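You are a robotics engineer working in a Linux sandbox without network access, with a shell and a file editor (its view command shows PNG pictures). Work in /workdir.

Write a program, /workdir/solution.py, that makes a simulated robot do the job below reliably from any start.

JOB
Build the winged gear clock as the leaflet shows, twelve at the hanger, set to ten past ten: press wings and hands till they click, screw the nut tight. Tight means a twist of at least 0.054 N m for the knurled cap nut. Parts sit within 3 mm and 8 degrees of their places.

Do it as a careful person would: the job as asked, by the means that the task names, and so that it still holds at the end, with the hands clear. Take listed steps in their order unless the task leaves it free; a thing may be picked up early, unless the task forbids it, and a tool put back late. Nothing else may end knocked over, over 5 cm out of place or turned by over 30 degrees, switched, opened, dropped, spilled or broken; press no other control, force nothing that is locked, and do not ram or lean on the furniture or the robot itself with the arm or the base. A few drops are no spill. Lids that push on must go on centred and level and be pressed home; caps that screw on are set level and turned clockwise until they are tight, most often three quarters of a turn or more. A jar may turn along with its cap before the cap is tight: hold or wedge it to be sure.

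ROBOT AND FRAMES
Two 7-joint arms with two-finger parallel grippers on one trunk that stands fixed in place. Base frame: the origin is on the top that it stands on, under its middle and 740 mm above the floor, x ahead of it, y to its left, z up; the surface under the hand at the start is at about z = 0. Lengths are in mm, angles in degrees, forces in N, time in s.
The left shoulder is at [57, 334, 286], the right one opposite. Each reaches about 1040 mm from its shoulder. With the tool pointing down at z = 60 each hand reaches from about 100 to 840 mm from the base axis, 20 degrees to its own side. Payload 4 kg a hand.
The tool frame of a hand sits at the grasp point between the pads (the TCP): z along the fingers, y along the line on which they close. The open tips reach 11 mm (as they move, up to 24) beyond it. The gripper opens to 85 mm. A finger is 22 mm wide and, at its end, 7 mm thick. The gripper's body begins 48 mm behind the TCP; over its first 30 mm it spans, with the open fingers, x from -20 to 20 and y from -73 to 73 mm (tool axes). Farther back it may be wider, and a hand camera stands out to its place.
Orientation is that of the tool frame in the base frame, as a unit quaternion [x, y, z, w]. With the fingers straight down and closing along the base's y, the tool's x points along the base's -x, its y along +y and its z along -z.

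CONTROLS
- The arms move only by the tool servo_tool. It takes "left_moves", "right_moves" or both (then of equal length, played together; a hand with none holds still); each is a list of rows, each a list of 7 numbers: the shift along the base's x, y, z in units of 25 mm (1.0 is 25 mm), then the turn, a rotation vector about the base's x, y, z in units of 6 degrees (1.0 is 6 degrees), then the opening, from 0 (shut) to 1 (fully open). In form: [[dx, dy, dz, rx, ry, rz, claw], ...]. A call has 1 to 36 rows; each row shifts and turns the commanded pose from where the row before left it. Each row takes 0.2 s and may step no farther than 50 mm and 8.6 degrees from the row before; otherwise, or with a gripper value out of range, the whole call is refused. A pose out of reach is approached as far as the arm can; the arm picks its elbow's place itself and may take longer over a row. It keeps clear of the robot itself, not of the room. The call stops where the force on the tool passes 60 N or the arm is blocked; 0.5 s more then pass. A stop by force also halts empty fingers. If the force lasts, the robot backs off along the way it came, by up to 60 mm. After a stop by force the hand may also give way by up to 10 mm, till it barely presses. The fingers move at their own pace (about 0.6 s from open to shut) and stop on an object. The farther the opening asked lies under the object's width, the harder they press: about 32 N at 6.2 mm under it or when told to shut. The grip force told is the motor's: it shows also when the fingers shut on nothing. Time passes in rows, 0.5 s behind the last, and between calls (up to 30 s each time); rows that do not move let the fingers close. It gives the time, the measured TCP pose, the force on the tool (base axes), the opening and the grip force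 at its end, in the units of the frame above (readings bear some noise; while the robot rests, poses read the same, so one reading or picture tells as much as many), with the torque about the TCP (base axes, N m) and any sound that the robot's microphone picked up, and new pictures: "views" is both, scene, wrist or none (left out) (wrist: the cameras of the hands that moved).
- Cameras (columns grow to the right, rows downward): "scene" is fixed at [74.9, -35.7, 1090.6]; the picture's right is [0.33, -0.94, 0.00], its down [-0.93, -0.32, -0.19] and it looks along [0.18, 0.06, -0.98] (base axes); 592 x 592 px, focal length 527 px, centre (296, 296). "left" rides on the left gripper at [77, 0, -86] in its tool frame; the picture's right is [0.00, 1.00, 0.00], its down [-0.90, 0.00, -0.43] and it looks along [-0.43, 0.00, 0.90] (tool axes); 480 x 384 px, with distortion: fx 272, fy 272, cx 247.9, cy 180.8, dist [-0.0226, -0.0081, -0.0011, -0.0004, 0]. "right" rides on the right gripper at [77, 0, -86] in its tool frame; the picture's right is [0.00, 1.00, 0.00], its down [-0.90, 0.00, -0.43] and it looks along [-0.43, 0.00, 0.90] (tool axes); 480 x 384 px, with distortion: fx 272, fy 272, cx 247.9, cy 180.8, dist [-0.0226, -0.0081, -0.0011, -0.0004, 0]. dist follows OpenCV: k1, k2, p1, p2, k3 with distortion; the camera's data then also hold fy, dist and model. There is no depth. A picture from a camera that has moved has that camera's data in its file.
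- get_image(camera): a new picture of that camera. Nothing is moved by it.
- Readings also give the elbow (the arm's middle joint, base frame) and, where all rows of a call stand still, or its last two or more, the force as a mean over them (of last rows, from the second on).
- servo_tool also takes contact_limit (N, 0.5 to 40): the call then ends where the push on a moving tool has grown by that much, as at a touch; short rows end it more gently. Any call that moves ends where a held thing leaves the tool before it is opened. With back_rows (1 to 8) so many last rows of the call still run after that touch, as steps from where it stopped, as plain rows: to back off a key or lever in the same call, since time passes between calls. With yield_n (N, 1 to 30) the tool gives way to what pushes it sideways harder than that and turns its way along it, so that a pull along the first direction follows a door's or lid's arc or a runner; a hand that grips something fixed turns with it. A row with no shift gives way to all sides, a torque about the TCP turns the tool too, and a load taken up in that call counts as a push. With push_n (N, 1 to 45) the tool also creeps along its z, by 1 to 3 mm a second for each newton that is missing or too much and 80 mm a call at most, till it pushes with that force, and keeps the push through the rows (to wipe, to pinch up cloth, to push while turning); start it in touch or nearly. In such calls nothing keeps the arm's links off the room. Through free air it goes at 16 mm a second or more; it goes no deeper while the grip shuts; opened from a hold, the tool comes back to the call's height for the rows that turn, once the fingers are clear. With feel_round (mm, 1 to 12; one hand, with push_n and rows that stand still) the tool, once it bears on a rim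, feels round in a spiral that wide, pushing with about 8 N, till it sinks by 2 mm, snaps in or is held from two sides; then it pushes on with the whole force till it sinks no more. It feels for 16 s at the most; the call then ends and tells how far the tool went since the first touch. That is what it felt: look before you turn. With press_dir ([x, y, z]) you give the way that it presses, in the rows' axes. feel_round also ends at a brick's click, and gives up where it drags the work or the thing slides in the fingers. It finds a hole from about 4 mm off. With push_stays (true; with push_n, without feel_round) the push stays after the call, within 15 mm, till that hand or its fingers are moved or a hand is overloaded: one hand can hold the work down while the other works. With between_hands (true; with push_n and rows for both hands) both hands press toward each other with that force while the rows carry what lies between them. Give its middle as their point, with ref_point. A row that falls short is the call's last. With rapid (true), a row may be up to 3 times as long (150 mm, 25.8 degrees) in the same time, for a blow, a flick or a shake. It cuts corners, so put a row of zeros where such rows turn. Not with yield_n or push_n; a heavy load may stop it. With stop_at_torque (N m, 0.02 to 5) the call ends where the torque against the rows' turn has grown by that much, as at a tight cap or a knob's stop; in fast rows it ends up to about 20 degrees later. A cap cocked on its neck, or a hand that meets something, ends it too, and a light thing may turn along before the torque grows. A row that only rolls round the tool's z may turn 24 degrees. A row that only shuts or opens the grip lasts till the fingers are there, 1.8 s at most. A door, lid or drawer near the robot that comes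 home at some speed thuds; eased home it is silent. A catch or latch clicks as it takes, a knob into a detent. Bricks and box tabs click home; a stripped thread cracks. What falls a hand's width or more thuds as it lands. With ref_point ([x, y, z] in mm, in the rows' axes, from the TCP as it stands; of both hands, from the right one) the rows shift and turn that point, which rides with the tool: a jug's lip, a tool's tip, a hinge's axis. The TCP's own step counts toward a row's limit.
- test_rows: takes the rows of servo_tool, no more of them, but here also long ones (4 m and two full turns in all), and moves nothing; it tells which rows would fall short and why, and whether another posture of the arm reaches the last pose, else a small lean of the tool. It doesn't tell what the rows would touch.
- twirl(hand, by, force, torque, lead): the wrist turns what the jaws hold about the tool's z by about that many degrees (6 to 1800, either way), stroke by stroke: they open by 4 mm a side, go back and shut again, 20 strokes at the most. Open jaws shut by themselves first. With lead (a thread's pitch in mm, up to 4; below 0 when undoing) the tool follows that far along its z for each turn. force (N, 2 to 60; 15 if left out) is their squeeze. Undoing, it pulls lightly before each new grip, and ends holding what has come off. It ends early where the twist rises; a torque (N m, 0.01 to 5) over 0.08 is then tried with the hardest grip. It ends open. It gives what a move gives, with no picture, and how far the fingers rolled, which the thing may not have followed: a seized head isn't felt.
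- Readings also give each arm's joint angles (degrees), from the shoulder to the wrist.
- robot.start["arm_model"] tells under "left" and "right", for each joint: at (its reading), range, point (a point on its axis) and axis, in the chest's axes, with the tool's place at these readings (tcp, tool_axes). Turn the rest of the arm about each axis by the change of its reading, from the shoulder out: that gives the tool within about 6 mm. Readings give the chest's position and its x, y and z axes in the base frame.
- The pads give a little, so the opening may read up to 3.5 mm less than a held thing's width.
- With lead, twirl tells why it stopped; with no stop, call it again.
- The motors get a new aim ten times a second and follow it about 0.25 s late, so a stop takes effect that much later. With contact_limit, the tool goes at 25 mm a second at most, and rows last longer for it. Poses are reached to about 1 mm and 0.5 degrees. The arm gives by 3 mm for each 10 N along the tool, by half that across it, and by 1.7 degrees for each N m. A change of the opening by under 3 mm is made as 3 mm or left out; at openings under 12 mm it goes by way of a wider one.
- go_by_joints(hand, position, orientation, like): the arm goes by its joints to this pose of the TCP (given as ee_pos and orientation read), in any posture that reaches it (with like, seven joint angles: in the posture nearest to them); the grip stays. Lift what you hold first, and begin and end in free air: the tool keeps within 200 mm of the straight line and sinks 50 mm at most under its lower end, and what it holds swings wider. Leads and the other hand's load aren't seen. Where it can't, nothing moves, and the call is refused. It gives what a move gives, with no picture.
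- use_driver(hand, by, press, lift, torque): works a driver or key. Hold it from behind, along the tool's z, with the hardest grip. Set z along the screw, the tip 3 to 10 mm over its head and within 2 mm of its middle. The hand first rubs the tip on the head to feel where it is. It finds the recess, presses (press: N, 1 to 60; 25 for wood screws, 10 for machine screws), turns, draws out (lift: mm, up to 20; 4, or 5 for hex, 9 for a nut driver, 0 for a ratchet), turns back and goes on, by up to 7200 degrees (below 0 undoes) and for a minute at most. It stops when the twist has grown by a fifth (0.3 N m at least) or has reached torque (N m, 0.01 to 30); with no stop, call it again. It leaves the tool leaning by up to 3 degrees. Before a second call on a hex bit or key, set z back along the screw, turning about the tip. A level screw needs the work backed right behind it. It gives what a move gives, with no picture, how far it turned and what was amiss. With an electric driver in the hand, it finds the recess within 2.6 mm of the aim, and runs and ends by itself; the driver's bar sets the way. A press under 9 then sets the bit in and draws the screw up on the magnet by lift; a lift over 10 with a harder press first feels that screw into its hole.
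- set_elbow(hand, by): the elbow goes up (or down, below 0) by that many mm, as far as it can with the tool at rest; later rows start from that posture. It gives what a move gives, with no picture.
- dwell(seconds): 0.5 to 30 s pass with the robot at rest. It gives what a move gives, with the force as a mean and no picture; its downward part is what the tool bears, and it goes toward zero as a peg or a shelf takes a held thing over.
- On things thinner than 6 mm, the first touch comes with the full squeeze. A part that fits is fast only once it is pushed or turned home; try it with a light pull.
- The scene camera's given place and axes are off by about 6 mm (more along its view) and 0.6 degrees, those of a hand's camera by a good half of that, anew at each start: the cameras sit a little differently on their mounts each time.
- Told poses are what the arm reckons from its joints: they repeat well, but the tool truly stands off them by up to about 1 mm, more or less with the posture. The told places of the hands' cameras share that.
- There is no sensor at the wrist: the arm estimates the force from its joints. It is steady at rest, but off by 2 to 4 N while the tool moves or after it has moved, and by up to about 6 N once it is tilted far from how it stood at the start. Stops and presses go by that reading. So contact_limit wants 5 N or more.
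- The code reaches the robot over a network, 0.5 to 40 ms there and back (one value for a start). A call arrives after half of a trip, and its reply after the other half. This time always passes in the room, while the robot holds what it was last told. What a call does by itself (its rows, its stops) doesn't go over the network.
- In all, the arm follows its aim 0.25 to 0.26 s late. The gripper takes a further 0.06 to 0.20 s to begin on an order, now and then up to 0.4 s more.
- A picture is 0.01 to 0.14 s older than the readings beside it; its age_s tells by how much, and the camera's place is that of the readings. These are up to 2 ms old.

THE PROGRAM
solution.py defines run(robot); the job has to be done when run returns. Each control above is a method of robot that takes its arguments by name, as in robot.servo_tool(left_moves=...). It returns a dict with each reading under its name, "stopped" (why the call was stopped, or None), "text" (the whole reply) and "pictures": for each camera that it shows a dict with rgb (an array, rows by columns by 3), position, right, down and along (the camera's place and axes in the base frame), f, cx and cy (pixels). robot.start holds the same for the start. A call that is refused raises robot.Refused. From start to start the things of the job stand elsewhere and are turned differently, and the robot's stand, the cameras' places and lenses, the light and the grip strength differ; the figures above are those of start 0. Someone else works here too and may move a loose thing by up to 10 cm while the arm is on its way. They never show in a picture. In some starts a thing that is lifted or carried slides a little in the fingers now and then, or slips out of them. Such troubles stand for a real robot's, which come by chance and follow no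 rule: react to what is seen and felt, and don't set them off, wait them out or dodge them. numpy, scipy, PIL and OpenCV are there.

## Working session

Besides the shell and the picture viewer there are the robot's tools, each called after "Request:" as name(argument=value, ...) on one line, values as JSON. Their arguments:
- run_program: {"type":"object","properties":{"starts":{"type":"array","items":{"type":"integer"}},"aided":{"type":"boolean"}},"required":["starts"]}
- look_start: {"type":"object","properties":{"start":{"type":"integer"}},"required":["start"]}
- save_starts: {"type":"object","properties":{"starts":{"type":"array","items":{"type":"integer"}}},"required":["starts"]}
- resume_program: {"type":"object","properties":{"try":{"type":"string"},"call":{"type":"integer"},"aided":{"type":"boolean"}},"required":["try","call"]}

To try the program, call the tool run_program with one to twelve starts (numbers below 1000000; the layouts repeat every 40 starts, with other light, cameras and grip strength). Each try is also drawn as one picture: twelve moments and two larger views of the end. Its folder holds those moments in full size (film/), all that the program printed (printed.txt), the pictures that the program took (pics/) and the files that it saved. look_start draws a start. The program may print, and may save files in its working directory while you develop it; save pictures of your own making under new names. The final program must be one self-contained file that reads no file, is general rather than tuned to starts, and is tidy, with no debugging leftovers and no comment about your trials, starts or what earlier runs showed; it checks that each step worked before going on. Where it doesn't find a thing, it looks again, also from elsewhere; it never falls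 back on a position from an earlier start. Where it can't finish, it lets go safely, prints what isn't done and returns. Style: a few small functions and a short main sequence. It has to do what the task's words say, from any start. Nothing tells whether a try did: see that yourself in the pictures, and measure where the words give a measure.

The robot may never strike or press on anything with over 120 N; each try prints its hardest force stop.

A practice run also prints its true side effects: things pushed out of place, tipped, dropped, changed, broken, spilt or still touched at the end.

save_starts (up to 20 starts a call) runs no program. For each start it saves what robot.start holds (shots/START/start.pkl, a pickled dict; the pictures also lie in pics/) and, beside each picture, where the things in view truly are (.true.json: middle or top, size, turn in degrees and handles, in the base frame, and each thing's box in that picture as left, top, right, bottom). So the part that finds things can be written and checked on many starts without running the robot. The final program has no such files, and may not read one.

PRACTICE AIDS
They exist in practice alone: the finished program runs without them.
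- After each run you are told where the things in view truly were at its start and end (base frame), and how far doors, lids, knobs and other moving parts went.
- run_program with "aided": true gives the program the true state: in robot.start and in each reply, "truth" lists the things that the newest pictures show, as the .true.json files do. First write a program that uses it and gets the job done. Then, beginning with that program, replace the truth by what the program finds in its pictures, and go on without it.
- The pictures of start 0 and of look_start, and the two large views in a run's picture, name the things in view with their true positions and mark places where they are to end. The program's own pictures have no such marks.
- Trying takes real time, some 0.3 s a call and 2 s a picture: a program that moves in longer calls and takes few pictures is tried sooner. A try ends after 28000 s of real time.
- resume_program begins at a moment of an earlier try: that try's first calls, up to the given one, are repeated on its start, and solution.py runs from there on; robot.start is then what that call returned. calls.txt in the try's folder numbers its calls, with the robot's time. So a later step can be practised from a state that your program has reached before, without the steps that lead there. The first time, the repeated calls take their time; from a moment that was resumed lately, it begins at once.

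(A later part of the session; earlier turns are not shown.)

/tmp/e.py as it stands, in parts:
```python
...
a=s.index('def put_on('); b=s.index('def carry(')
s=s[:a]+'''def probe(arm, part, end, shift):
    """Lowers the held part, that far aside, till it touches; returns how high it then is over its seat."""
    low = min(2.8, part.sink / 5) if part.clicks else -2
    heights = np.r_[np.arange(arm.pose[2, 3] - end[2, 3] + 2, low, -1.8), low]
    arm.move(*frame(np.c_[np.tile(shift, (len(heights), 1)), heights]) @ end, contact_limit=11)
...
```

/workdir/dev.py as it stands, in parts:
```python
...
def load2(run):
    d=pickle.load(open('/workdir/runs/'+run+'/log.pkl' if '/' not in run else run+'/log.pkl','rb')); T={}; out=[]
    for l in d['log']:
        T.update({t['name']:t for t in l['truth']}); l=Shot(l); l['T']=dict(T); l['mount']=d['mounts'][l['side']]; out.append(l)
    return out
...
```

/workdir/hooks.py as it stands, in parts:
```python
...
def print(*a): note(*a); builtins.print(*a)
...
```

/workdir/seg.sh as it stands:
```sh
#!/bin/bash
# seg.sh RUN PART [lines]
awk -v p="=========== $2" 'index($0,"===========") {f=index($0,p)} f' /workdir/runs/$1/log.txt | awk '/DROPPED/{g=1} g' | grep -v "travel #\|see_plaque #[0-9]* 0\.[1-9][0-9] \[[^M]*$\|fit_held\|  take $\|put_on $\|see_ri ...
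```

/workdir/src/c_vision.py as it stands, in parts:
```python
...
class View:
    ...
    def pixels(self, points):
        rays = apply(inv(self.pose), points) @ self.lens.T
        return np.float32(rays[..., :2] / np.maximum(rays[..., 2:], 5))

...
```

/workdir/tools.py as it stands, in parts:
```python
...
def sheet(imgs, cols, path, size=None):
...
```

```bash
cd /workdir; cat dev.py; cat t52.py; cat t53.py; cat t54.py
```

```text
import pickle,glob,time,sys,types
for f in ('a_base','b_shapes','c_vision','d_arm','e_plan','f_bench'): exec(compile(open(f'/workdir/src/{f}.py').read(),f,'exec'))
from tools import sheet
np.set_printoptions(precision=2,suppress=True,linewidth=170)
RUNS=sorted(glob.glob('/workdir/runs/00[789]*'))
def load(run):
    log=pickle.load(open(run+'/log.pkl','rb'))
    arms={s:types.SimpleNamespace(mount=np.eye(4),side=s) for s in ('left','right')}
    try:
        for s,m in pickle.load(open(run+'/mounts.pkl','rb')).items(): arms[s].mount=m
    except FileNotFoundError: pass
    T={}
    for l in log:
        A=arms[l['side']]; A.pose=l['pose']; A.width=l['width']
        l['view']=View(l['pic'],A); T.update({t['name']:t for t in l['truth']}); l['T']=dict(T)
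    return log,arms
def tplaque(T): t=T['clock plaque']; return frame([*t['centre'][:2],0])@spin(t['yaw'])@frame([0,-9,0])
def draw(view,edges,pose,z=2,box=None,col=(0,0,255)):
    P=apply(pose,edges[:,:3]); eye=origin(inv(pose)@view.pose)
    a,b=[((eye-edges[:,:3])*n).sum(1)>0 for n in (edges[:,6:9],edges[:,9:12])]
    w=(a^b)+(a&b)*edges[:,12]
    uv=view.pixels(P); im=view.rgb[:,:,::-1].copy(); im=np.uint8(255*(im/255)**.75); im[view.clear==0]=im[view.clear==0]*[.85,1,0.6]+[30,0,0]
    o=np.zeros(2) if box is None else uv.mean(0)-box
    sz=(int(480*z),int(384*z)) if box is None else (int(2*box*z),)*2
    im=cv2.warpAffine(im,np.array([[z,0,-o[0]*z],[0,z,-o[1]*z]]),sz,flags=cv2.INTER_CUBIC)
    for p,k in zip((uv-o)*z,w):
        if k>0 and abs(p).max()<3000: cv2.circle(im,(int(p[0]*16),int(p[1]*16)),14,col if k==1 else (0,255,0),-1,cv2.LINE_AA,4)
    return im
NAME={'brass gear':'large brass gear','black gear':'small black gear','cap nut':'knurled cap nut'}
OFF={'left wing':(25,-17),'right wing':(-25,-17),'hour hand':(0,-18.5),'minute hand':(0,-29.5)}
def perr(p,P,T):
    t=T[NAME.get(p.name,p.name)]; o=OFF.get(p.name,(0,0))
    return apply(P,[[-o[0],-o[1],p.hub.height/2]])[0]-t['centre'],tilt_of(P)-t['tilt'],wrap(yaw_of(P)-t['yaw'],360/p.symmetry)*(t['tilt']<60 and 'cap' not in p.name)
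def flat(t): return frame([*t['centre'][:2],0])@spin(t['yaw'])
def tpose(p,T):
    t=T[NAME.get(p.name,p.name)]; o=OFF.get(p.name,(0,0))
    return frame(t['centre'])@spin(t['yaw'])@frame([o[0],o[1],-p.hub.height/2])
class Shot(dict):
    def __missing__(s,k):
        if k=='view':
            pic=dict(s['pic']); pic['rgb']=cv2.imdecode(pic['rgb'],1)
            A=types.SimpleNamespace(mount=s['mount'],side=s['side'],pose=s['pose'],width=s['width'])
            s[k]=View(pic,A); return s[k]
        raise KeyError(k)
def load2(run):
    d=pickle.load(open('/workdir/runs/'+run+'/log.pkl' if '/' not in run else run+'/log.pkl','rb')); T={}; out=[]
    for l in d['log']:
        T.update({t['name']:t for t in l['truth']}); l=Shot(l); l['T']=dict(T); l['mount']=d['mounts'][l['side']]; out.append(l)
    return out
def load1(run):
    log=pickle.load(open(run+'/log.pkl','rb')); T={}; out=[]
    try: M=pickle.load(open(run+'/mounts.pkl','rb'))
    except FileNotFoundError: M={}
    for l in log:
        T.update({t['name']:t for t in l['truth']}); l=Shot(l); l['T']=dict(T); l['mount']=M.get(l['side'],np.eye(4))
        l['pic']=dict(l['pic']); l['pic']['rgb']=cv2.imencode('.png',l['pic']['rgb'])[1]; out.append(l)
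    return out
import json
class Pics:
    def __init__(s,run):
        s.run=run; s.arms={k:types.SimpleNamespace(mount=np.eye(4),side=k,width=85.) for k in ('left','right')}
        s.files={int(f.split('/')[-1].split('_')[0]):f for f in glob.glob(f'/workdir/runs/{run}/pics/*.png')}; s.n=sorted(s.files)[1:]
    def __getitem__(s,n):
        f=s.files[n]; pic=json.load(open(f[:-3]+'json')); pic['rgb']=cv2.imread(f)[:,:,::-1].copy()
        A=s.arms['left' if 'left' in f.split('/')[-1] else 'right']; C=frame(pic['position']); C[:3,:3]=np.transpose([pic['right'],pic['down'],pic['along']])
        A.pose=C@inv(CAMERA); return View(pic,A)
    def calibrate(s,plaque):
        plaque.pose,_=find_plaque(plaque,[s[n] for n in s.n[:8]],(100,-420),(500,320))
        for ns in s.n[8:12],s.n[12:16]:
            V=[s[n] for n in ns]; o=origin(plaque.pose)[:2]; plaque.pose,_=find_plaque(plaque,V[-2:],o-130,o+130); calibrate(V[0].arm,plaque,V)
def offline_bench():
    b=Bench.__new__(Bench); b.parts=make_parts(); b.ring=b.parts[3]; b.plaque,b.leaflet,b.boards=make_plaque(b.parts),make_leaflet(),[make_board(),make_board()]
    b.arms=[types.SimpleNamespace(shoulder=np.array([57,334*k,414.])) for k in (1,-1)]; return b
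import sys,glob,json,cv2,numpy as np,re
from tools import sheet,project
run,lo,hi=sys.argv[1],int(sys.argv[2]),int(sys.argv[3])
fs=sorted((int(f.split('/')[-1].split('_')[0]),f) for f in glob.glob(f'runs/{run}/pics/*.png'))
ims=[]
for n,f in fs:
    if lo<=n<=hi:
        im=cv2.imread(f); im=np.uint8(255*(im/255)**.75); cv2.putText(im,f.split('/')[-1][:-4],(5,20),0,.7,(0,0,255),2); ims.append(im)
print(len(ims)); sheet(ims[:24],6,'v/a.png',(320,256))
from dev import *
P=Pics('021_start543'); b=offline_bench(); P.calibrate(b.plaque); print(origin(b.plaque.pose),yaw_of(b.plaque.pose))
b.boards[0].pose=frame((333,-548,0))@spin(90); b.boards[1].pose=frame((342,73,0))@spin(91); b.leaflet.pose=frame((625,-240,0))@spin(-90)
b.plaque.pose=frame((311,-246,0))@spin(50.5)
for p,y in zip(b.parts,(-41,-165,171,51,47,52,51,143,104)):
    S=b.plaque.pose@p.seat; p.pose=frame(origin(S))@spin(y); p.seated=True
b.parts[10].pose=frame((486,-634,9))
V=[P[666],P[669]]; print(b.see_plaque(V),origin(b.plaque.pose))
pickle.dump((b,{k:a.mount for k,a in P.arms.items()}),open('b543.pkl','wb'))
m=b.parts[9]; m.handled=True; sup=b.relief(b.leaflet,*b.loose())
pts=np.vstack([apply(p.pose,p.points) for p in b.parts if p.pose is not None])
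spots=pts[np.unique(pts[:,:2]//35,axis=0,return_index=True)[1]]
print(len(spots))
for s in spots:
    t=time.time(); pose,sc=fit_lying(m,V,s,sup); print(s.round(),'%.2f'%sc,is_whole(m,pose,V),origin(pose).round(),'tilt %.0f yaw %.0f'%(tilt_of(pose),yaw_of(pose)),'%.1fs'%(time.time()-t),flush=True)
from dev import *
P=Pics('021_start543'); b,M=pickle.load(open('b543.pkl','rb'))
for k in M: P.arms[k].mount=M[k]
m=b.parts[9]; m.handled=True; ims=[]
for n in (715,841,873,1024,1333,1538,1788):
    i=P.n.index(n); 
    for ns in P.n[i:i+2],P.n[i+2:i+6]:
        V=[P[k] for k in ns]; c=V[0].pose; spot=origin(c)+c[:3,2]*(12-c[2,3])/c[2,2]
        sup=b.relief(b.leaflet,*b.loose()); pose,sc=fit_lying(m,V,spot,sup)
        taken = cKDTree(np.vstack([apply(o.pose, o.points) for o in b.things(m)]) * (1, 1, 0.5)); sh=(taken.query(apply(pose, m.points) * (1, 1, 0.5))[0] < 4).mean()
        print(ns,spot.round(),'%.2f'%sc,[round(float(match(m.edges[s],pose[None],V,0,m.colour)[0]),2) for s in (m.in_hub,~m.in_hub)],origin(pose).round(),'tilt %.0f'%tilt_of(pose),'shared %.2f'%sh)
        if len(ns)==2: ims+=[draw(v,m.edges,pose,z=2,box=80) for v in V]
sheet(ims,6,'v/a.png')
```

```bash
cd /workdir; cat > t55.py <<'E'
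from dev import *
ims=[]
for run,ns in (('022_start711',(245,246,253,254)),('022_start708',(215,216,229,230)),('022_start701',(191,192,199,200))):
    L=load2(run)
    for n in ns:
        l=L[n]; im=l['view'].rgb[:,:,::-1]; im=np.uint8(255*(im/255)**.75).copy()
        t=l['T']['minute hand']; print(run,n,t['centre'],t['tilt'],t['yaw'])
        uv=l['view'].pixels(np.array([t['centre']],float))[0]; cv2.circle(im,(int(uv[0]),int(uv[1])),14,(0,0,255),1)
        ims.append(im)
sheet(ims,4,'v/a.png')
E
timeout 500 python t55.py
```

```text
022_start711 245 [339.0, -175.0, 31.0] 108 42.0
022_start711 246 [339.0, -175.0, 31.0] 108 42.0
022_start711 253 [339.0, -175.0, 31.0] 108 42.0
022_start711 254 [339.0, -175.0, 31.0] 108 42.0
022_start708 215 [336.0, 87.0, 30.0] 90 -7.0
022_start708 216 [336.0, 87.0, 30.0] 90 -7.0
022_start708 229 [336.0, 87.0, 30.0] 90 -7.0
022_start708 230 [336.0, 87.0, 30.0] 90 -7.0
022_start701 191 [216.0, 142.0, 26.0] 0 46.0
022_start701 192 [216.0, 142.0, 26.0] 0 46.0
022_start701 199 [217.0, 159.0, 26.0] 0 53.0
022_start701 200 [217.0, 159.0, 26.0] 0 53.0
```

View /workdir/v/a.png

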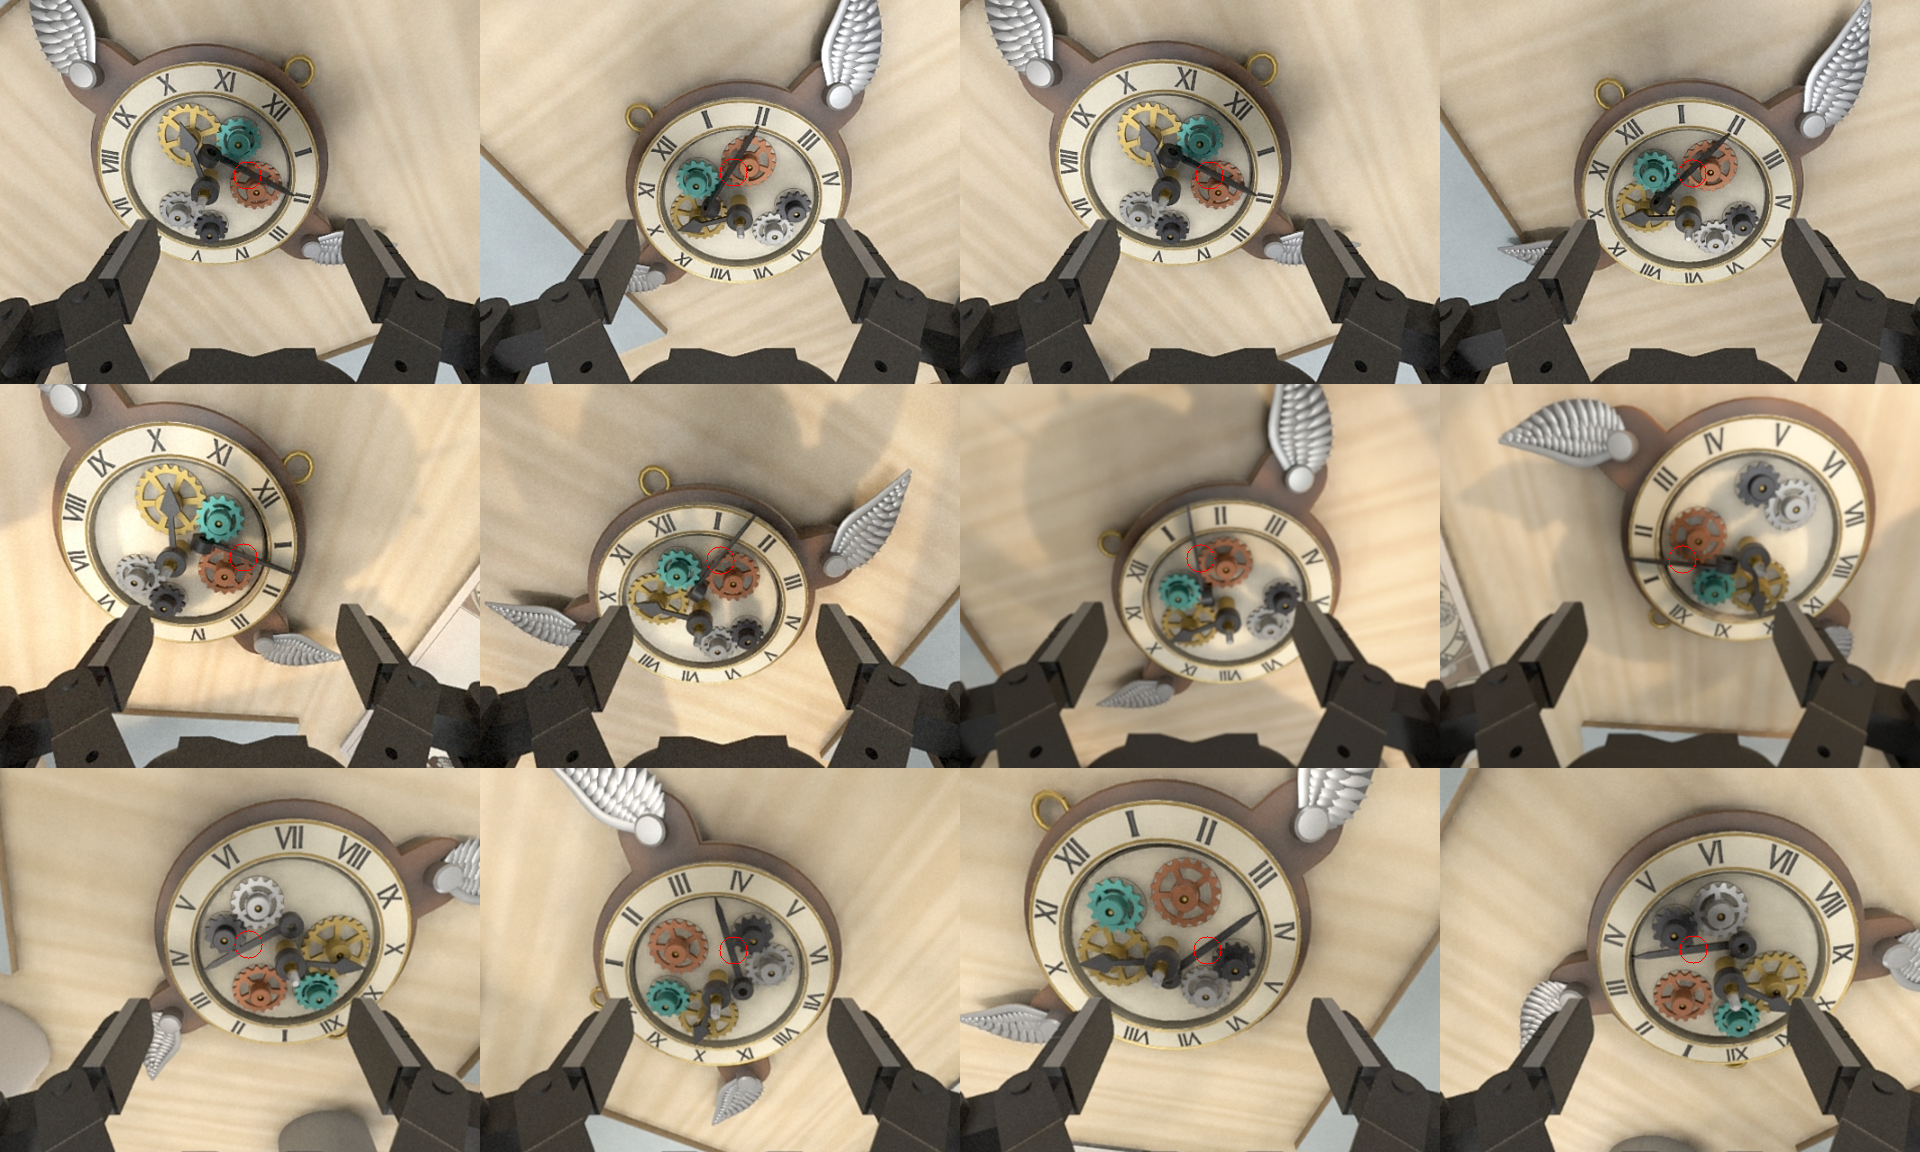

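```bash
cd /workdir; for r in runs/01[4-9]* runs/020*; do [ -f $r/log.txt ] && grep -H "hunt .* near\|slipped\|not in the fingers\|slid" $r/log.txt | grep -v "^$" | sed 's/^runs.//; s/.log.txt//' | cut -c1-120; done | head -90; for r in runs/021*; do echo $r $(cat $r/printed.txt | tr '\n' '|' | cut -c1-300); done
```

```text
018_start10: 509  1048   hunt right wing near [ 299.6 -175.3   12.9]
018_start14:steel gear: it is not in the fingers
018_start15:minute hand: it is not in the fingers
018_start15: 592  1093   hunt minute hand near [ 377.9 -491.8   55.9]
018_start21: 258   593   hunt steel gear near [212.5 112.   12.7]
018_start23: 453   886   hunt black gear near [ 304.9 -240.3   13.1]
018_start23: 548  1062   hunt verdigris gear near [ 270.3 -622.8   65.6]
018_start28: 545   996     hunt minute hand near [ 469.8 -250.8   15.5]
018_start29: 260   565   hunt brass gear near [ 341.1 -211.8  109.4]
018_start29: 481   946   hunt black gear near [ 262.2 -236.1   71.2]
018_start3: 189   449   hunt steel gear near [ 287.6 -235.8   12.8]
018_start3: 720  1369     hunt minute hand near [ 478.1 -435.2   12.1]
018_start37: 307   689   hunt copper gear near [274.4  65.   13.2]
018_start37: 404   874   hunt brass gear near [ 336.  -290.7  113.2]
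018_start37:numeral ring: it is not in the fingers
018_start37: 493  1048   hunt numeral ring near [224.6 113.3  53.6]
018_start37: 683  1354   hunt black gear near [255.  -42.5 110.2]
018_start8:brass gear: it is not in the fingers
018_start8: 248   536     hunt brass gear near [ 295.7 -587.7   14.6]
019_start40: 447   905   hunt right wing near [365.9 217.6 109.7]
019_start40: 642  1230   hunt minute hand near [244.7  97.9  13. ]
019_start54:black gear: it is not in the fingers
019_start54: 450   868     hunt black gear near [ 206.2 -229.6   14.1]
019_start62: 339   736   hunt brass gear near [ 324.9 -274.5   12.9]
019_start73: 570  1069   hunt minute hand near [354.5 -16.  108.4]
019_start79: 186   440   hunt steel gear near [ 278.9 -145.1  109.2]
020_start87:left wing: it is not in the fingers
020_start87: 357   717   hunt left wing near [443.8 486.4  57.6]
020_start93: 214   448   hunt copper gear near [ 229.7 -141.2  109.6]
020_start93: 655  1162   hunt cap nut near [ 349.3 -122.8  106.5]
020_start96: 329   708   hunt copper gear near [367.4 134.4  12.9]
020_start97: 401   772   hunt right wing near [371.9 -19.4 109.6]
runs/021_start132 minute hand: it lay elsewhere|The clock is built.|
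runs/021_start201 left wing: it has slipped out of the fingers|minute hand: it is not in the fingers|The clock is built.|
runs/021_start242 The clock is built.|
runs/021_start283 minute hand: the arm stopped on its way|minute hand: it lay elsewhere|minute hand: it lay elsewhere|minute hand: it lay elsewhere|minute hand: it lay elsewhere|The clock is built.|
runs/021_start324 copper gear: it has slipped out of the fingers|right wing: it has slipped out of the fingers|right wing: it lay elsewhere|The clock is built.|
runs/021_start365 The clock is built.|
runs/021_start414 The clock is built.|
runs/021_start459 steel gear: it is not in the fingers|steel gear: it lay elsewhere|cap nut: it is not in the fingers|cap nut: it is not in the fingers|cap nut: the arm stopped on its way|cap nut: it lay elsewhere|cap nut: the arm stopped on its way|The clock is built.|
runs/021_start500 The clock is built.|
runs/021_start543 black gear: it has slipped out of the fingers|minute hand: it has slipped out of the fingers|minute hand: it lay elsewhere|minute hand: it lay elsewhere|minute hand: it lay elsewhere|minute hand: it lay elsewhere|minute hand: it lay elsewhere|minute hand: it lay elsewhere|minute hand: it lay elsewhe
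runs/021_start589 cap nut: it has slipped out of the fingers|The clock is built.|
runs/021_start638 The clock is built.|
```

```bash
cd /workdir; ./seg.sh 022_start459 "black gear" 150 130 | grep -v "recognise\|move #" | head -70
```

```text
DROPPED black gear
black gear: it has slipped out of the fingers
hunt black gear near [308.5  53.7 110.1]
rummage [308.  54. 110.]
plan #133 left lean 135 hub [ 9.2 -0.  21.9] STAGE
examine #137 left 0.30 [246.7  63.   29.2] tilt 178 err [ 0.7 -0.   1.2] t178/180 y-0
plan #137 right lean -115 hub [-12.1   0.   21.6] STAGE
black gear: it has been moved
plan #138 left lean 135 hub [11.2  0.  21.9] STAGE
examine #142 left 0.31 [246.5  63.   29.2] tilt 179 err [ 0.5 -0.   1.2] t179/180 y0
plan #142 left lean 135 hub [ 9.2  0.  24.9] STAGE
set_down 
plan #143 left lean -24 hub [-6.  -0.  26.1] seat
examine #147 left 0.36 [399.6  -3.    7.1] tilt 179 err [0.6 0.  1.1] t179/180 y-0
plan #147 right lean -115 hub [-10.1  -0.   18.6] STAGE
black gear: it has been moved
plan #148 right lean -115 hub [-10.1  -0.   18.6] STAGE
examine #152 right 0.33 [399.7  -3.4   7.6] tilt 179 err [ 0.7 -0.4  1.6] t179/180 y0
plan #152 right lean -125 hub [-9.7  0.  19.3] STAGE
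set_down 
plan #153 right lean -80 hub [11.   0.  22.1] STAGE
examine #157 right 0.32 [294.6 -78.6   7.3] tilt 177 err [ 0.6 -1.6  1.3] t177/180 y0
plan #157 right lean -115 hub [-10.1   0.   18.6] STAGE
set_down 
plan #158 right lean -65 hub [11.   0.  23.1] STAGE
examine #162 right 0.34 [275.  -94.9   7.2] tilt 178 err [ 1.  -0.9  1.2] t178/180 y0
plan #162 right lean -115 hub [-10.1   0.   18.6] STAGE
set_down 
plan #163 right lean -65 hub [11.  -0.  23.1] STAGE
examine #167 right 0.33 [323.2 -50.    7.3] tilt 177 err [ 1.2 -1.   1.3] t177/180 y-0
plan #167 right lean -115 hub [-10.1  -0.   18.6] STAGE
set_down 
plan #168 right lean -65 hub [11.   0.  23.1] STAGE
examine #172 right 0.33 [316.4 -98.9   7.3] tilt 177 err [ 0.4 -0.9  1.3] t177/180 y0
plan #172 right lean -115 hub [-12.1  -0.   18.6] STAGE
set_down 
plan #173 right lean -65 hub [11.  -0.  23.1] STAGE
examine #177 right 0.34 [279.5 -84.9   7.1] tilt 178 err [ 0.5 -0.9  1.1] t178/180 y-0
plan #177 right lean -115 hub [-10.1  -0.   18.6] STAGE
set_down 
plan #178 right lean -65 hub [11.   0.  23.1] STAGE
examine #182 right 0.37 [271.9 -80.4   7.1] tilt 179 err [-7.1  3.6  1.1] t179/180 y0
plan #182 right lean -115 hub [-12.1  -0.   18.6] STAGE
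set_down 
plan #183 left lean -24 hub [ 8.  -0.  25.1] seat
examine #187 left 0.37 [337.8 -34.9   7.1] tilt 179 err [58.8 49.1  1.1] t179/180 y0
plan #187 left lean -125 hub [-9.7 -0.  19.3] STAGE
set_down 
plan #188 left lean -65 hub [11.  -0.  23.1] STAGE
examine #192 left 0.36 [315.8 -21.2   7.1] tilt 179 err [36.8 62.8  1.1] t179/180 y-0
plan #192 right lean -115 hub [-8.1 -0.  18.6] STAGE
black gear: it has been moved
plan #193 right lean -125 hub [-9.7  0.  19.3] STAGE
examine #197 right 0.35 [315.9 -22.3   7.3] tilt 178 err [36.9 61.7  1.3] t178/180 y-0
plan #197 right lean -115 hub [-8.1 -0.  18.6] STAGE
set_down 
plan #198 right lean -65 hub [11.  -0.  23.1] STAGE
examine #202 right 0.34 [277.9 -82.8   7.4] tilt 178 err [ 0.9 -1.8  1.4] t178/180 y0
plan #202 right lean -115 hub [-8.1 -0.  18.6] STAGE
set_down 
plan #203 left lean -24 hub [ 8.  -0.  25.1] seat
examine #207 left 0.37 [329.5 -32.9   7.1] tilt 179 err [52.5 48.1  1.1] t179/180 y-0
plan #207 left lean -125 hub [-9.7  0.  19.3] STAGE
set_down 
RESULT black gear False 1086 s dropped
FAILED black gear
```

```bash
cd /workdir; ./seg.sh 022_start695 "black gear" 150 130 | grep -v "recognise\|move #" | head -50; for s in "022_start681:left wing" "022_start690:verdigris gear" "022_start690:hour hand" "022_start695:hour hand"; do echo "--- $s"; ./seg.sh ${s%%:*} "${s##*:}" 16 130; done
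```

```text
DROPPED black gear
black gear: it has slipped out of the fingers
hunt black gear near [ 275.1 -256.4  109.1]
rummage [ 275. -256.  109.]
rummage [ 268. -228.   13.]
rummage [ 340. -537.    4.]
rummage [344.  43.   4.]
rummage [ 230. -617.    0.]
rummage [ 430. -617.    0.]
rummage [ 230. -432.    0.]
rummage [ 430. -432.    0.]
rummage [ 230. -247.    0.]
rummage [ 430. -247.    0.]
rummage [230. -62.   0.]
rummage [430. -62.   0.]
rummage [230. 123.   0.]
rummage [430. 123.   0.]
hunt black gear near [ 267.8 -227.6   13.1]
rummage [ 268. -228.   13.]
rummage [ 268. -228.   13.]
examine #223 gone
rummage [ 340. -537.    4.]
rummage [344.  43.   4.]
rummage [ 230. -617.    0.]
rummage [ 430. -617.    0.]
rummage [ 230. -432.    0.]
rummage [ 430. -432.    0.]
rummage [ 230. -247.    0.]
rummage [ 430. -247.    0.]
rummage [230. -62.   0.]
rummage [430. -62.   0.]
rummage [230. 123.   0.]
rummage [430. 123.   0.]
hunt black gear near [ 267.8 -227.6   13.1]
rummage [ 268. -228.   13.]
rummage [ 268. -228.   13.]
plan #281 right lean -8 hub [ 0.  -0.  24.1] seat
examine #285 right 0.19 [ 304.1 -320.4   12.7] tilt 40 err [1.1 0.6 0.7] t40/39 y8
plan #285 right lean -8 hub [ 0.  -0.  25.1] seat
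misfit #290 black gear 0.36 [-0.4 -0.2  0.6] tilt 2.7 yaw 0.7 err [1.  0.5 0.7] t3/0 y1
RESULT black gear True 1404 s dropped
--- 022_start681:left wing
DROPPED left wing
left wing: it has slipped out of the fingers
hunt left wing near [252.4 -25.4 110. ]
recognise #90 [323.   8.  12.] ['^left  0.12-', 'left  0.12-', 'hour  0.15-', 'minut 0.13-'] missing 1
recognise #92 [297. -18.  12.] ['^left  0.15', 'left  0.22'] missing 0
recognise #96 [303.  -8.  26.] ['left  0.19'] missing 0
examine #96 left 0.19 [303.6  -8.4  26.1] tilt 45 err [0.4 0.2 0.6] t45/45 y1
plan #96 left lean 8 hub [ 4.  -0.  26.1] seat
recognise #100 [304.  -8.  26.] [] missing 1
examine #100 gone
hunt left wing near [303.6  -8.4  26.1]
recognise #104 [326.  -9.  12.] ['^left  0.14-', 'left  0.20', 'hour  0.14-', 'minut 0.13-'] missing 0
recognise #108 [304.  -8.  26.] ['left  0.18'] missing 1
examine #108 gone
recognise #110 [299. -21.  12.] ['left  0.18'] missing 1
rummage [304.  -8.  26.]
--- 022_start690:verdigris gear
DROPPED verdigris gear
verdigris gear: it has slipped out of the fingers
hunt verdigris gear near [ 309.7 -284.5  111.4]
recognise #135 [ 256. -433.   12.] ['hour  0.44', 'minut 0.20-'] missing 1
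recognise #137 [ 169. -375.   12.] [] missing 1
recognise #139 [ 390. -175.   12.] ['hour  0.16', 'minut 0.15-'] missing 1
rummage [ 310. -284.  111.]
rummage [ 300. -178.   13.]
recognise #145 [ 475. -455.   12.] ['minut 0.16-'] missing 1
recognise #147 [ 418. -595.   12.] ['hour  0.19-', 'minut 0.14-', 'cap n 0.61'] missing 1
recognise #149 [ 237. -249.   12.] [] missing 1
rummage [ 290. -489.    4.]
recognise #153 [102.  33.  12.] [] missing 1
recognise #155 [367. -15.  12.] [] missing 1
recognise #157 [403. 173.  12.] ['hour  0.14', 'minut 0.15'] missing 1
rummage [254. 106.   4.]
--- 022_start690:hour hand
DROPPED hour hand
hour hand: it has slipped out of the fingers
hunt hour hand near [ 339.1 -215.1  108.1]
recognise #306 [ 383. -257.   12.] ['^hour  0.39', 'hour  0.39', 'minut 0.21'] missing 1
plan #306 right lean -145 hub [-8.  0. 21.] STAGE
recognise #310 [ 361. -257.   13.] ['^hour  0.37', 'hour  0.37', 'minut 0.19-'] missing 1
examine #310 right 0.37 [ 361.  -256.9   14.6] tilt 157 err [-0.1 -0.9  1.7] t157/159 y-0
plan #310 right lean -145 hub [-4.  0. 19.] STAGE
move #311 c8  off [ 0.2 -0.6  0.2]
move #311 shut 16.8
set_down 
move #311 c6 touch off [ 0.2 -0.7  3.1]
plan #311 left lean -80 hub [ 6. -0. 21.] STAGE
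recognise #315 [320. -59.  33.] ['hour  0.15-'] missing 2
examine #315 gone
hunt hour hand near [320.  -58.8  32.9]
--- 022_start695:hour hand
DROPPED hour hand
hour hand: it has slipped out of the fingers
hunt hour hand near [ 336.  -165.3  106.4]
recognise #309 [215. -58.  12.] [] missing 1
rummage [ 336. -165.  106.]
recognise #311 [ 310. -262.   29.] ['^hour  0.25', 'hour  0.27', 'cap n 0.15'] missing 0
plan #311 NONE
recognise #315 [ 311. -262.   32.] ['^hour  0.26', 'hour  0.27', 'cap n 0.13'] missing 0
examine #315 right 0.27 [ 310.5 -262.4   31.5] tilt 19 err [0.6 0.4 1.5] t19/166 y0
plan #315 left lean -24 hub [ 8. -0. 24.] seat
move #316 c8  off [0.5 0.1 1. ]
hour hand: it is not in the fingers
plan #316 left lean -24 hub [ 8. -0. 24.] seat
recognise #320 [ 310. -262.   31.] ['^hour  0.28', 'hour  0.28', 'minut 0.13-', 'cap n 0.15'] missing 0
examine #320 left 0.28 [ 308.4 -272.8   29.5] tilt 144 err [ 0.4 -0.   0.5] t144/148 y0
plan #320 NONE
```

```bash
cd /workdir; for r in runs/022*; do grep -v "travel #\|recognise\|see_plaque\|move #\|plan #\|  take $\|visit" $r/log.txt | awk -v r=${r#runs/} '/===========/{p=$4" "$5} /examine #/{ if(d){print r,p,"| before",last,"| after",$0; d=0}; last=$0} / drag $/{d=1}' | sed 's/ *[0-9]* *[0-9]* *examine #[0-9]*//g; s/err [^|]* t/t/g; s/left//; s/right//' | cut -c1-170; done | head -70
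```

```text
022_start283 ===========  | before right 0.25 [ 316.  -259.5   37.6] tilt 22 t22/25 y-2 | after  0.25 [ 314.9 -259.1   37.8] tilt 24 t24/24 y-3
022_start283 ===========  | before  0.25 [ 314.9 -259.1   37.8] tilt 24 t24/24 y-3 | after left 0.23 [ 314.5 -258.5   37.3] tilt 23 t23/23 y-3
022_start283 ===========  | before  0.23 [ 314.5 -258.5   37.3] tilt 23 t23/23 y-3 | after left 0.25 [ 314.6 -257.5   37.6] tilt 21 t21/22 y-2
022_start283 ===========  | before  0.25 [ 314.6 -257.5   37.6] tilt 21 t21/22 y-2 | after left 0.26 [ 314.9 -259.7   37.9] tilt 16 t16/17 y-2
022_start283 ===========  | before  0.26 [ 314.9 -259.7   37.9] tilt 16 t16/17 y-2 | after left 0.28 [ 323.3 -266.    37.9] tilt 3 t3/8 y-1
022_start459 =========== hour | before  0.19 [355.4  50.2  17.3] tilt 133 t133/0 y-116 | after right 0.33 [361.2  49.7  17.6] tilt 31 t31/0 y-54
022_start459 =========== hour | before  0.33 [361.2  49.7  17.6] tilt 31 t31/0 y-54 | after right 0.31 [362.9  49.8  13.5] tilt 160 t160/0 y95
022_start459 =========== hour | before  0.31 [362.9  49.8  13.5] tilt 160 t160/0 y95 | after right 0.30 [366.4  53.1  10.8] tilt 164 t164/0 y44
022_start459 =========== hour | before  0.30 [366.4  53.1  10.8] tilt 164 t164/0 y44 | after right 0.32 [368.1  53.6  13.8] tilt 22 t22/0 y-46
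022_start459 =========== hour | before  0.32 [368.1  53.6  13.8] tilt 22 t22/0 y-46 | after right 0.36 [369.5  53.9   4.7] tilt 2 t2/0 y-6
022_start459 =========== cap | before  0.46 [388.7 170.3  10. ] tilt 87 t87/90 y-0 | after left 0.46 [387.2 170.6  10. ] tilt 88 t88/90 y-0
022_start459 =========== cap | before  0.46 [387.2 170.6  10. ] tilt 88 t88/90 y-0 | after left 0.46 [387.2 172.4   9.8] tilt 90 t90/90 y-0
022_start459 =========== cap | before  0.46 [387.2 172.4   9.8] tilt 90 t90/90 y-0 | after left 0.34 [384.1 176.8  10.6] tilt 87 t87/90 y0
022_start459 =========== cap | before  0.34 [384.1 176.8  10.6] tilt 87 t87/90 y0 | after left 0.32 [385.3 178.8  10.6] tilt 90 t90/90 y-0
022_start459 =========== cap | before  0.32 [385.3 178.8  10.6] tilt 90 t90/90 y-0 | after left 0.37 [384.6 179.1  10.5] tilt 90 t90/90 y-0
022_start459 =========== cap | before  0.37 [384.6 179.1  10.5] tilt 90 t90/90 y-0 | after left 0.35 [384.1 177.2  10.2] tilt 88 t88/90 y0
022_start459 =========== cap | before  0.35 [384.1 177.2  10.2] tilt 88 t88/90 y0 | after left 0.20 [384.7 196.7  31.4] tilt 22 t22/90 y-0
022_start686 =========== verdigris | before  0.39 [ 336.2 -335.4    7. ] tilt 0 t0/0 y0 | after right 0.44 [ 335.  -340.3    6.8] tilt 0 t0/0 y0
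022_start695 =========== hour | before  0.28 [ 308.4 -272.8   29.5] tilt 144 t144/148 y0 | after left 0.27 [ 309.4 -271.8   28.3] tilt 146 t146/151 y0
022_start695 =========== hour | before  0.27 [ 309.4 -271.8   28.3] tilt 146 t146/151 y0 | after left 0.26 [ 309.8 -271.8   28.8] tilt 150 t150/151 y0
022_start695 =========== hour | before  0.26 [ 309.8 -271.8   28.8] tilt 150 t150/151 y0 | after gone
022_start701 =========== minute | before  0.35 [214.3 141.5  26.1] tilt 0 t0/0 y-0 | after gone
022_start705 ===========  | before right 0.27 [ 331.4 -250.1   34.1] tilt 172 t172/173 y0 | after right 0.27 [ 330.8 -250.1   33.2] tilt 175 t175/173 y0
022_start705 ===========  | before right 0.27 [ 330.8 -250.1   33.2] tilt 175 t175/173 y0 | after right 0.26 [ 332.4 -247.9   33.4] tilt 174 t174/174 y0
022_start705 ===========  | before right 0.26 [ 332.4 -247.9   33.4] tilt 174 t174/174 y0 | after right 0.27 [ 331.5 -260.5   32.5] tilt 154 t154/151 y-0
022_start705 ===========  | before right 0.27 [ 331.5 -260.5   32.5] tilt 154 t154/151 y-0 | after right 0.25 [ 328.6 -262.3   30.5] tilt 164 t164/162 y-0
022_start705 ===========  | before right 0.25 [ 328.6 -262.3   30.5] tilt 164 t164/162 y-0 | after right 0.27 [ 320.4 -269.    28.6] tilt 177 t177/178 y0
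022_start705 ===========  | before right 0.27 [ 320.4 -269.    28.6] tilt 177 t177/178 y0 | after right 0.28 [ 311.5 -264.6   28.9] tilt 178 t178/177 y0
022_start705 ===========  | before  0.26 [ 310.1 -267.1   28.6] tilt 176 t176/177 y0 | after left 0.25 [ 316.8 -280.2   29.4] tilt 177 t177/178 y-0
022_start708 ===========  | before  0.34 [318.2 267.2   5.3] tilt 166 t166/164 y-0 | after left 0.34 [318.3 267.4   5.2] tilt 167 t167/164 y-0
022_start708 ===========  | before  0.34 [318.3 267.4   5.2] tilt 167 t167/164 y-0 | after left 0.34 [318.3 267.4   5.1] tilt 167 t167/164 y-0
022_start708 ===========  | before  0.34 [318.3 267.4   5.1] tilt 167 t167/164 y-0 | after left 0.34 [318.4 267.1   5.6] tilt 167 t167/164 y-0
022_start708 ===========  | before  0.34 [318.4 267.1   5.6] tilt 167 t167/164 y-0 | after left 0.35 [318.1 267.5   4.6] tilt 167 t167/164 y-0
022_start708 ===========  | before  0.35 [318.1 267.5   4.6] tilt 167 t167/164 y-0 | after left 0.35 [318.1 267.4   4.5] tilt 166 t166/164 y-0
022_start708 ===========  | before  0.35 [318.1 267.4   4.5] tilt 166 t166/164 y-0 | after left 0.34 [318.3 267.1   5.4] tilt 167 t167/164 y-0
022_start708 ===========  | before  0.34 [318.3 267.1   5.4] tilt 167 t167/164 y-0 | after left 0.34 [318.  267.3   4.8] tilt 164 t164/164 y-0
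022_start716 =========== minute | before  0.29 [448.4 -39.4   5.1] tilt 90 t90/90 y0 | after left 0.31 [447.7 -39.    5.6] tilt 90 t90/90 y0
022_start716 =========== minute | before  0.31 [447.7 -39.    5.6] tilt 90 t90/90 y0 | after  0.35 [437.5 -31.5   5.5] tilt 90 t90/90 y0
022_start716 =========== minute | before  0.35 [437.5 -31.5   5.5] tilt 90 t90/90 y0 | after  0.31 [438.4 -31.7   5.1] tilt 90 t90/90 y0
022_start716 =========== minute | before  0.31 [438.4 -31.7   5.1] tilt 90 t90/90 y0 | after left 0.41 [443.7 -18.5   2.2] tilt 174 t174/174 y0
022_start716 =========== cap | before  0.42 [227.4 102.3  32. ] tilt 90 t90/90 y0 | after right 0.38 [226.2 104.2  32.3] tilt 86 t86/86 y0
```

```bash
cd /workdir; cat > t56.py <<'E'
from dev import *
ims=[]
for run,name,ns in (('022_start690','verdigris gear',(132,133,142,143)),('022_start690','hour hand',(312,313,316,317)),('022_start681','left wing',(91,92,97,98)),('022_start695','hour hand',(310,311,317,318))):
    L=load2(run)
    for n in ns:
        l=L[n]; im=l['view'].rgb[:,:,::-1]; im=np.uint8(255*(im/255)**.75).copy()
        t=l['T'][name]; print(run,n,t['centre'],t['tilt'],t['yaw'])
        uv=l['view'].pixels(np.array([t['centre']],float))[0]; cv2.circle(im,(int(uv[0]),int(uv[1])),24,(0,0,255),1)
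        ims.append(im)
sheet(ims,4,'v/a.png',(400,320))
E
timeout 500 python t56.py
```

```text
022_start690 132 [337.0, -233.0, 36.0] 94 23.0
022_start690 133 [337.0, -233.0, 36.0] 94 23.0
022_start690 142 [337.0, -233.0, 36.0] 94 23.0
022_start690 143 [337.0, -233.0, 36.0] 94 23.0
022_start690 312 [327.0, -54.0, 25.0] 90 -45.0
022_start690 313 [327.0, -54.0, 25.0] 90 -45.0
022_start690 316 [327.0, -54.0, 25.0] 90 -45.0
022_start690 317 [327.0, -54.0, 25.0] 90 -45.0
022_start681 91 [303.0, -9.0, 26.0] 45 42.0
022_start681 92 [303.0, -9.0, 26.0] 45 42.0
022_start681 97 [303.0, -9.0, 26.0] 45 42.0
022_start681 98 [303.0, -9.0, 26.0] 45 42.0
022_start695 310 [310.0, -263.0, 30.0] 166 45.0
022_start695 311 [310.0, -263.0, 30.0] 166 45.0
022_start695 317 [308.0, -273.0, 29.0] 148 29.0
022_start695 318 [308.0, -273.0, 29.0] 148 29.0
```

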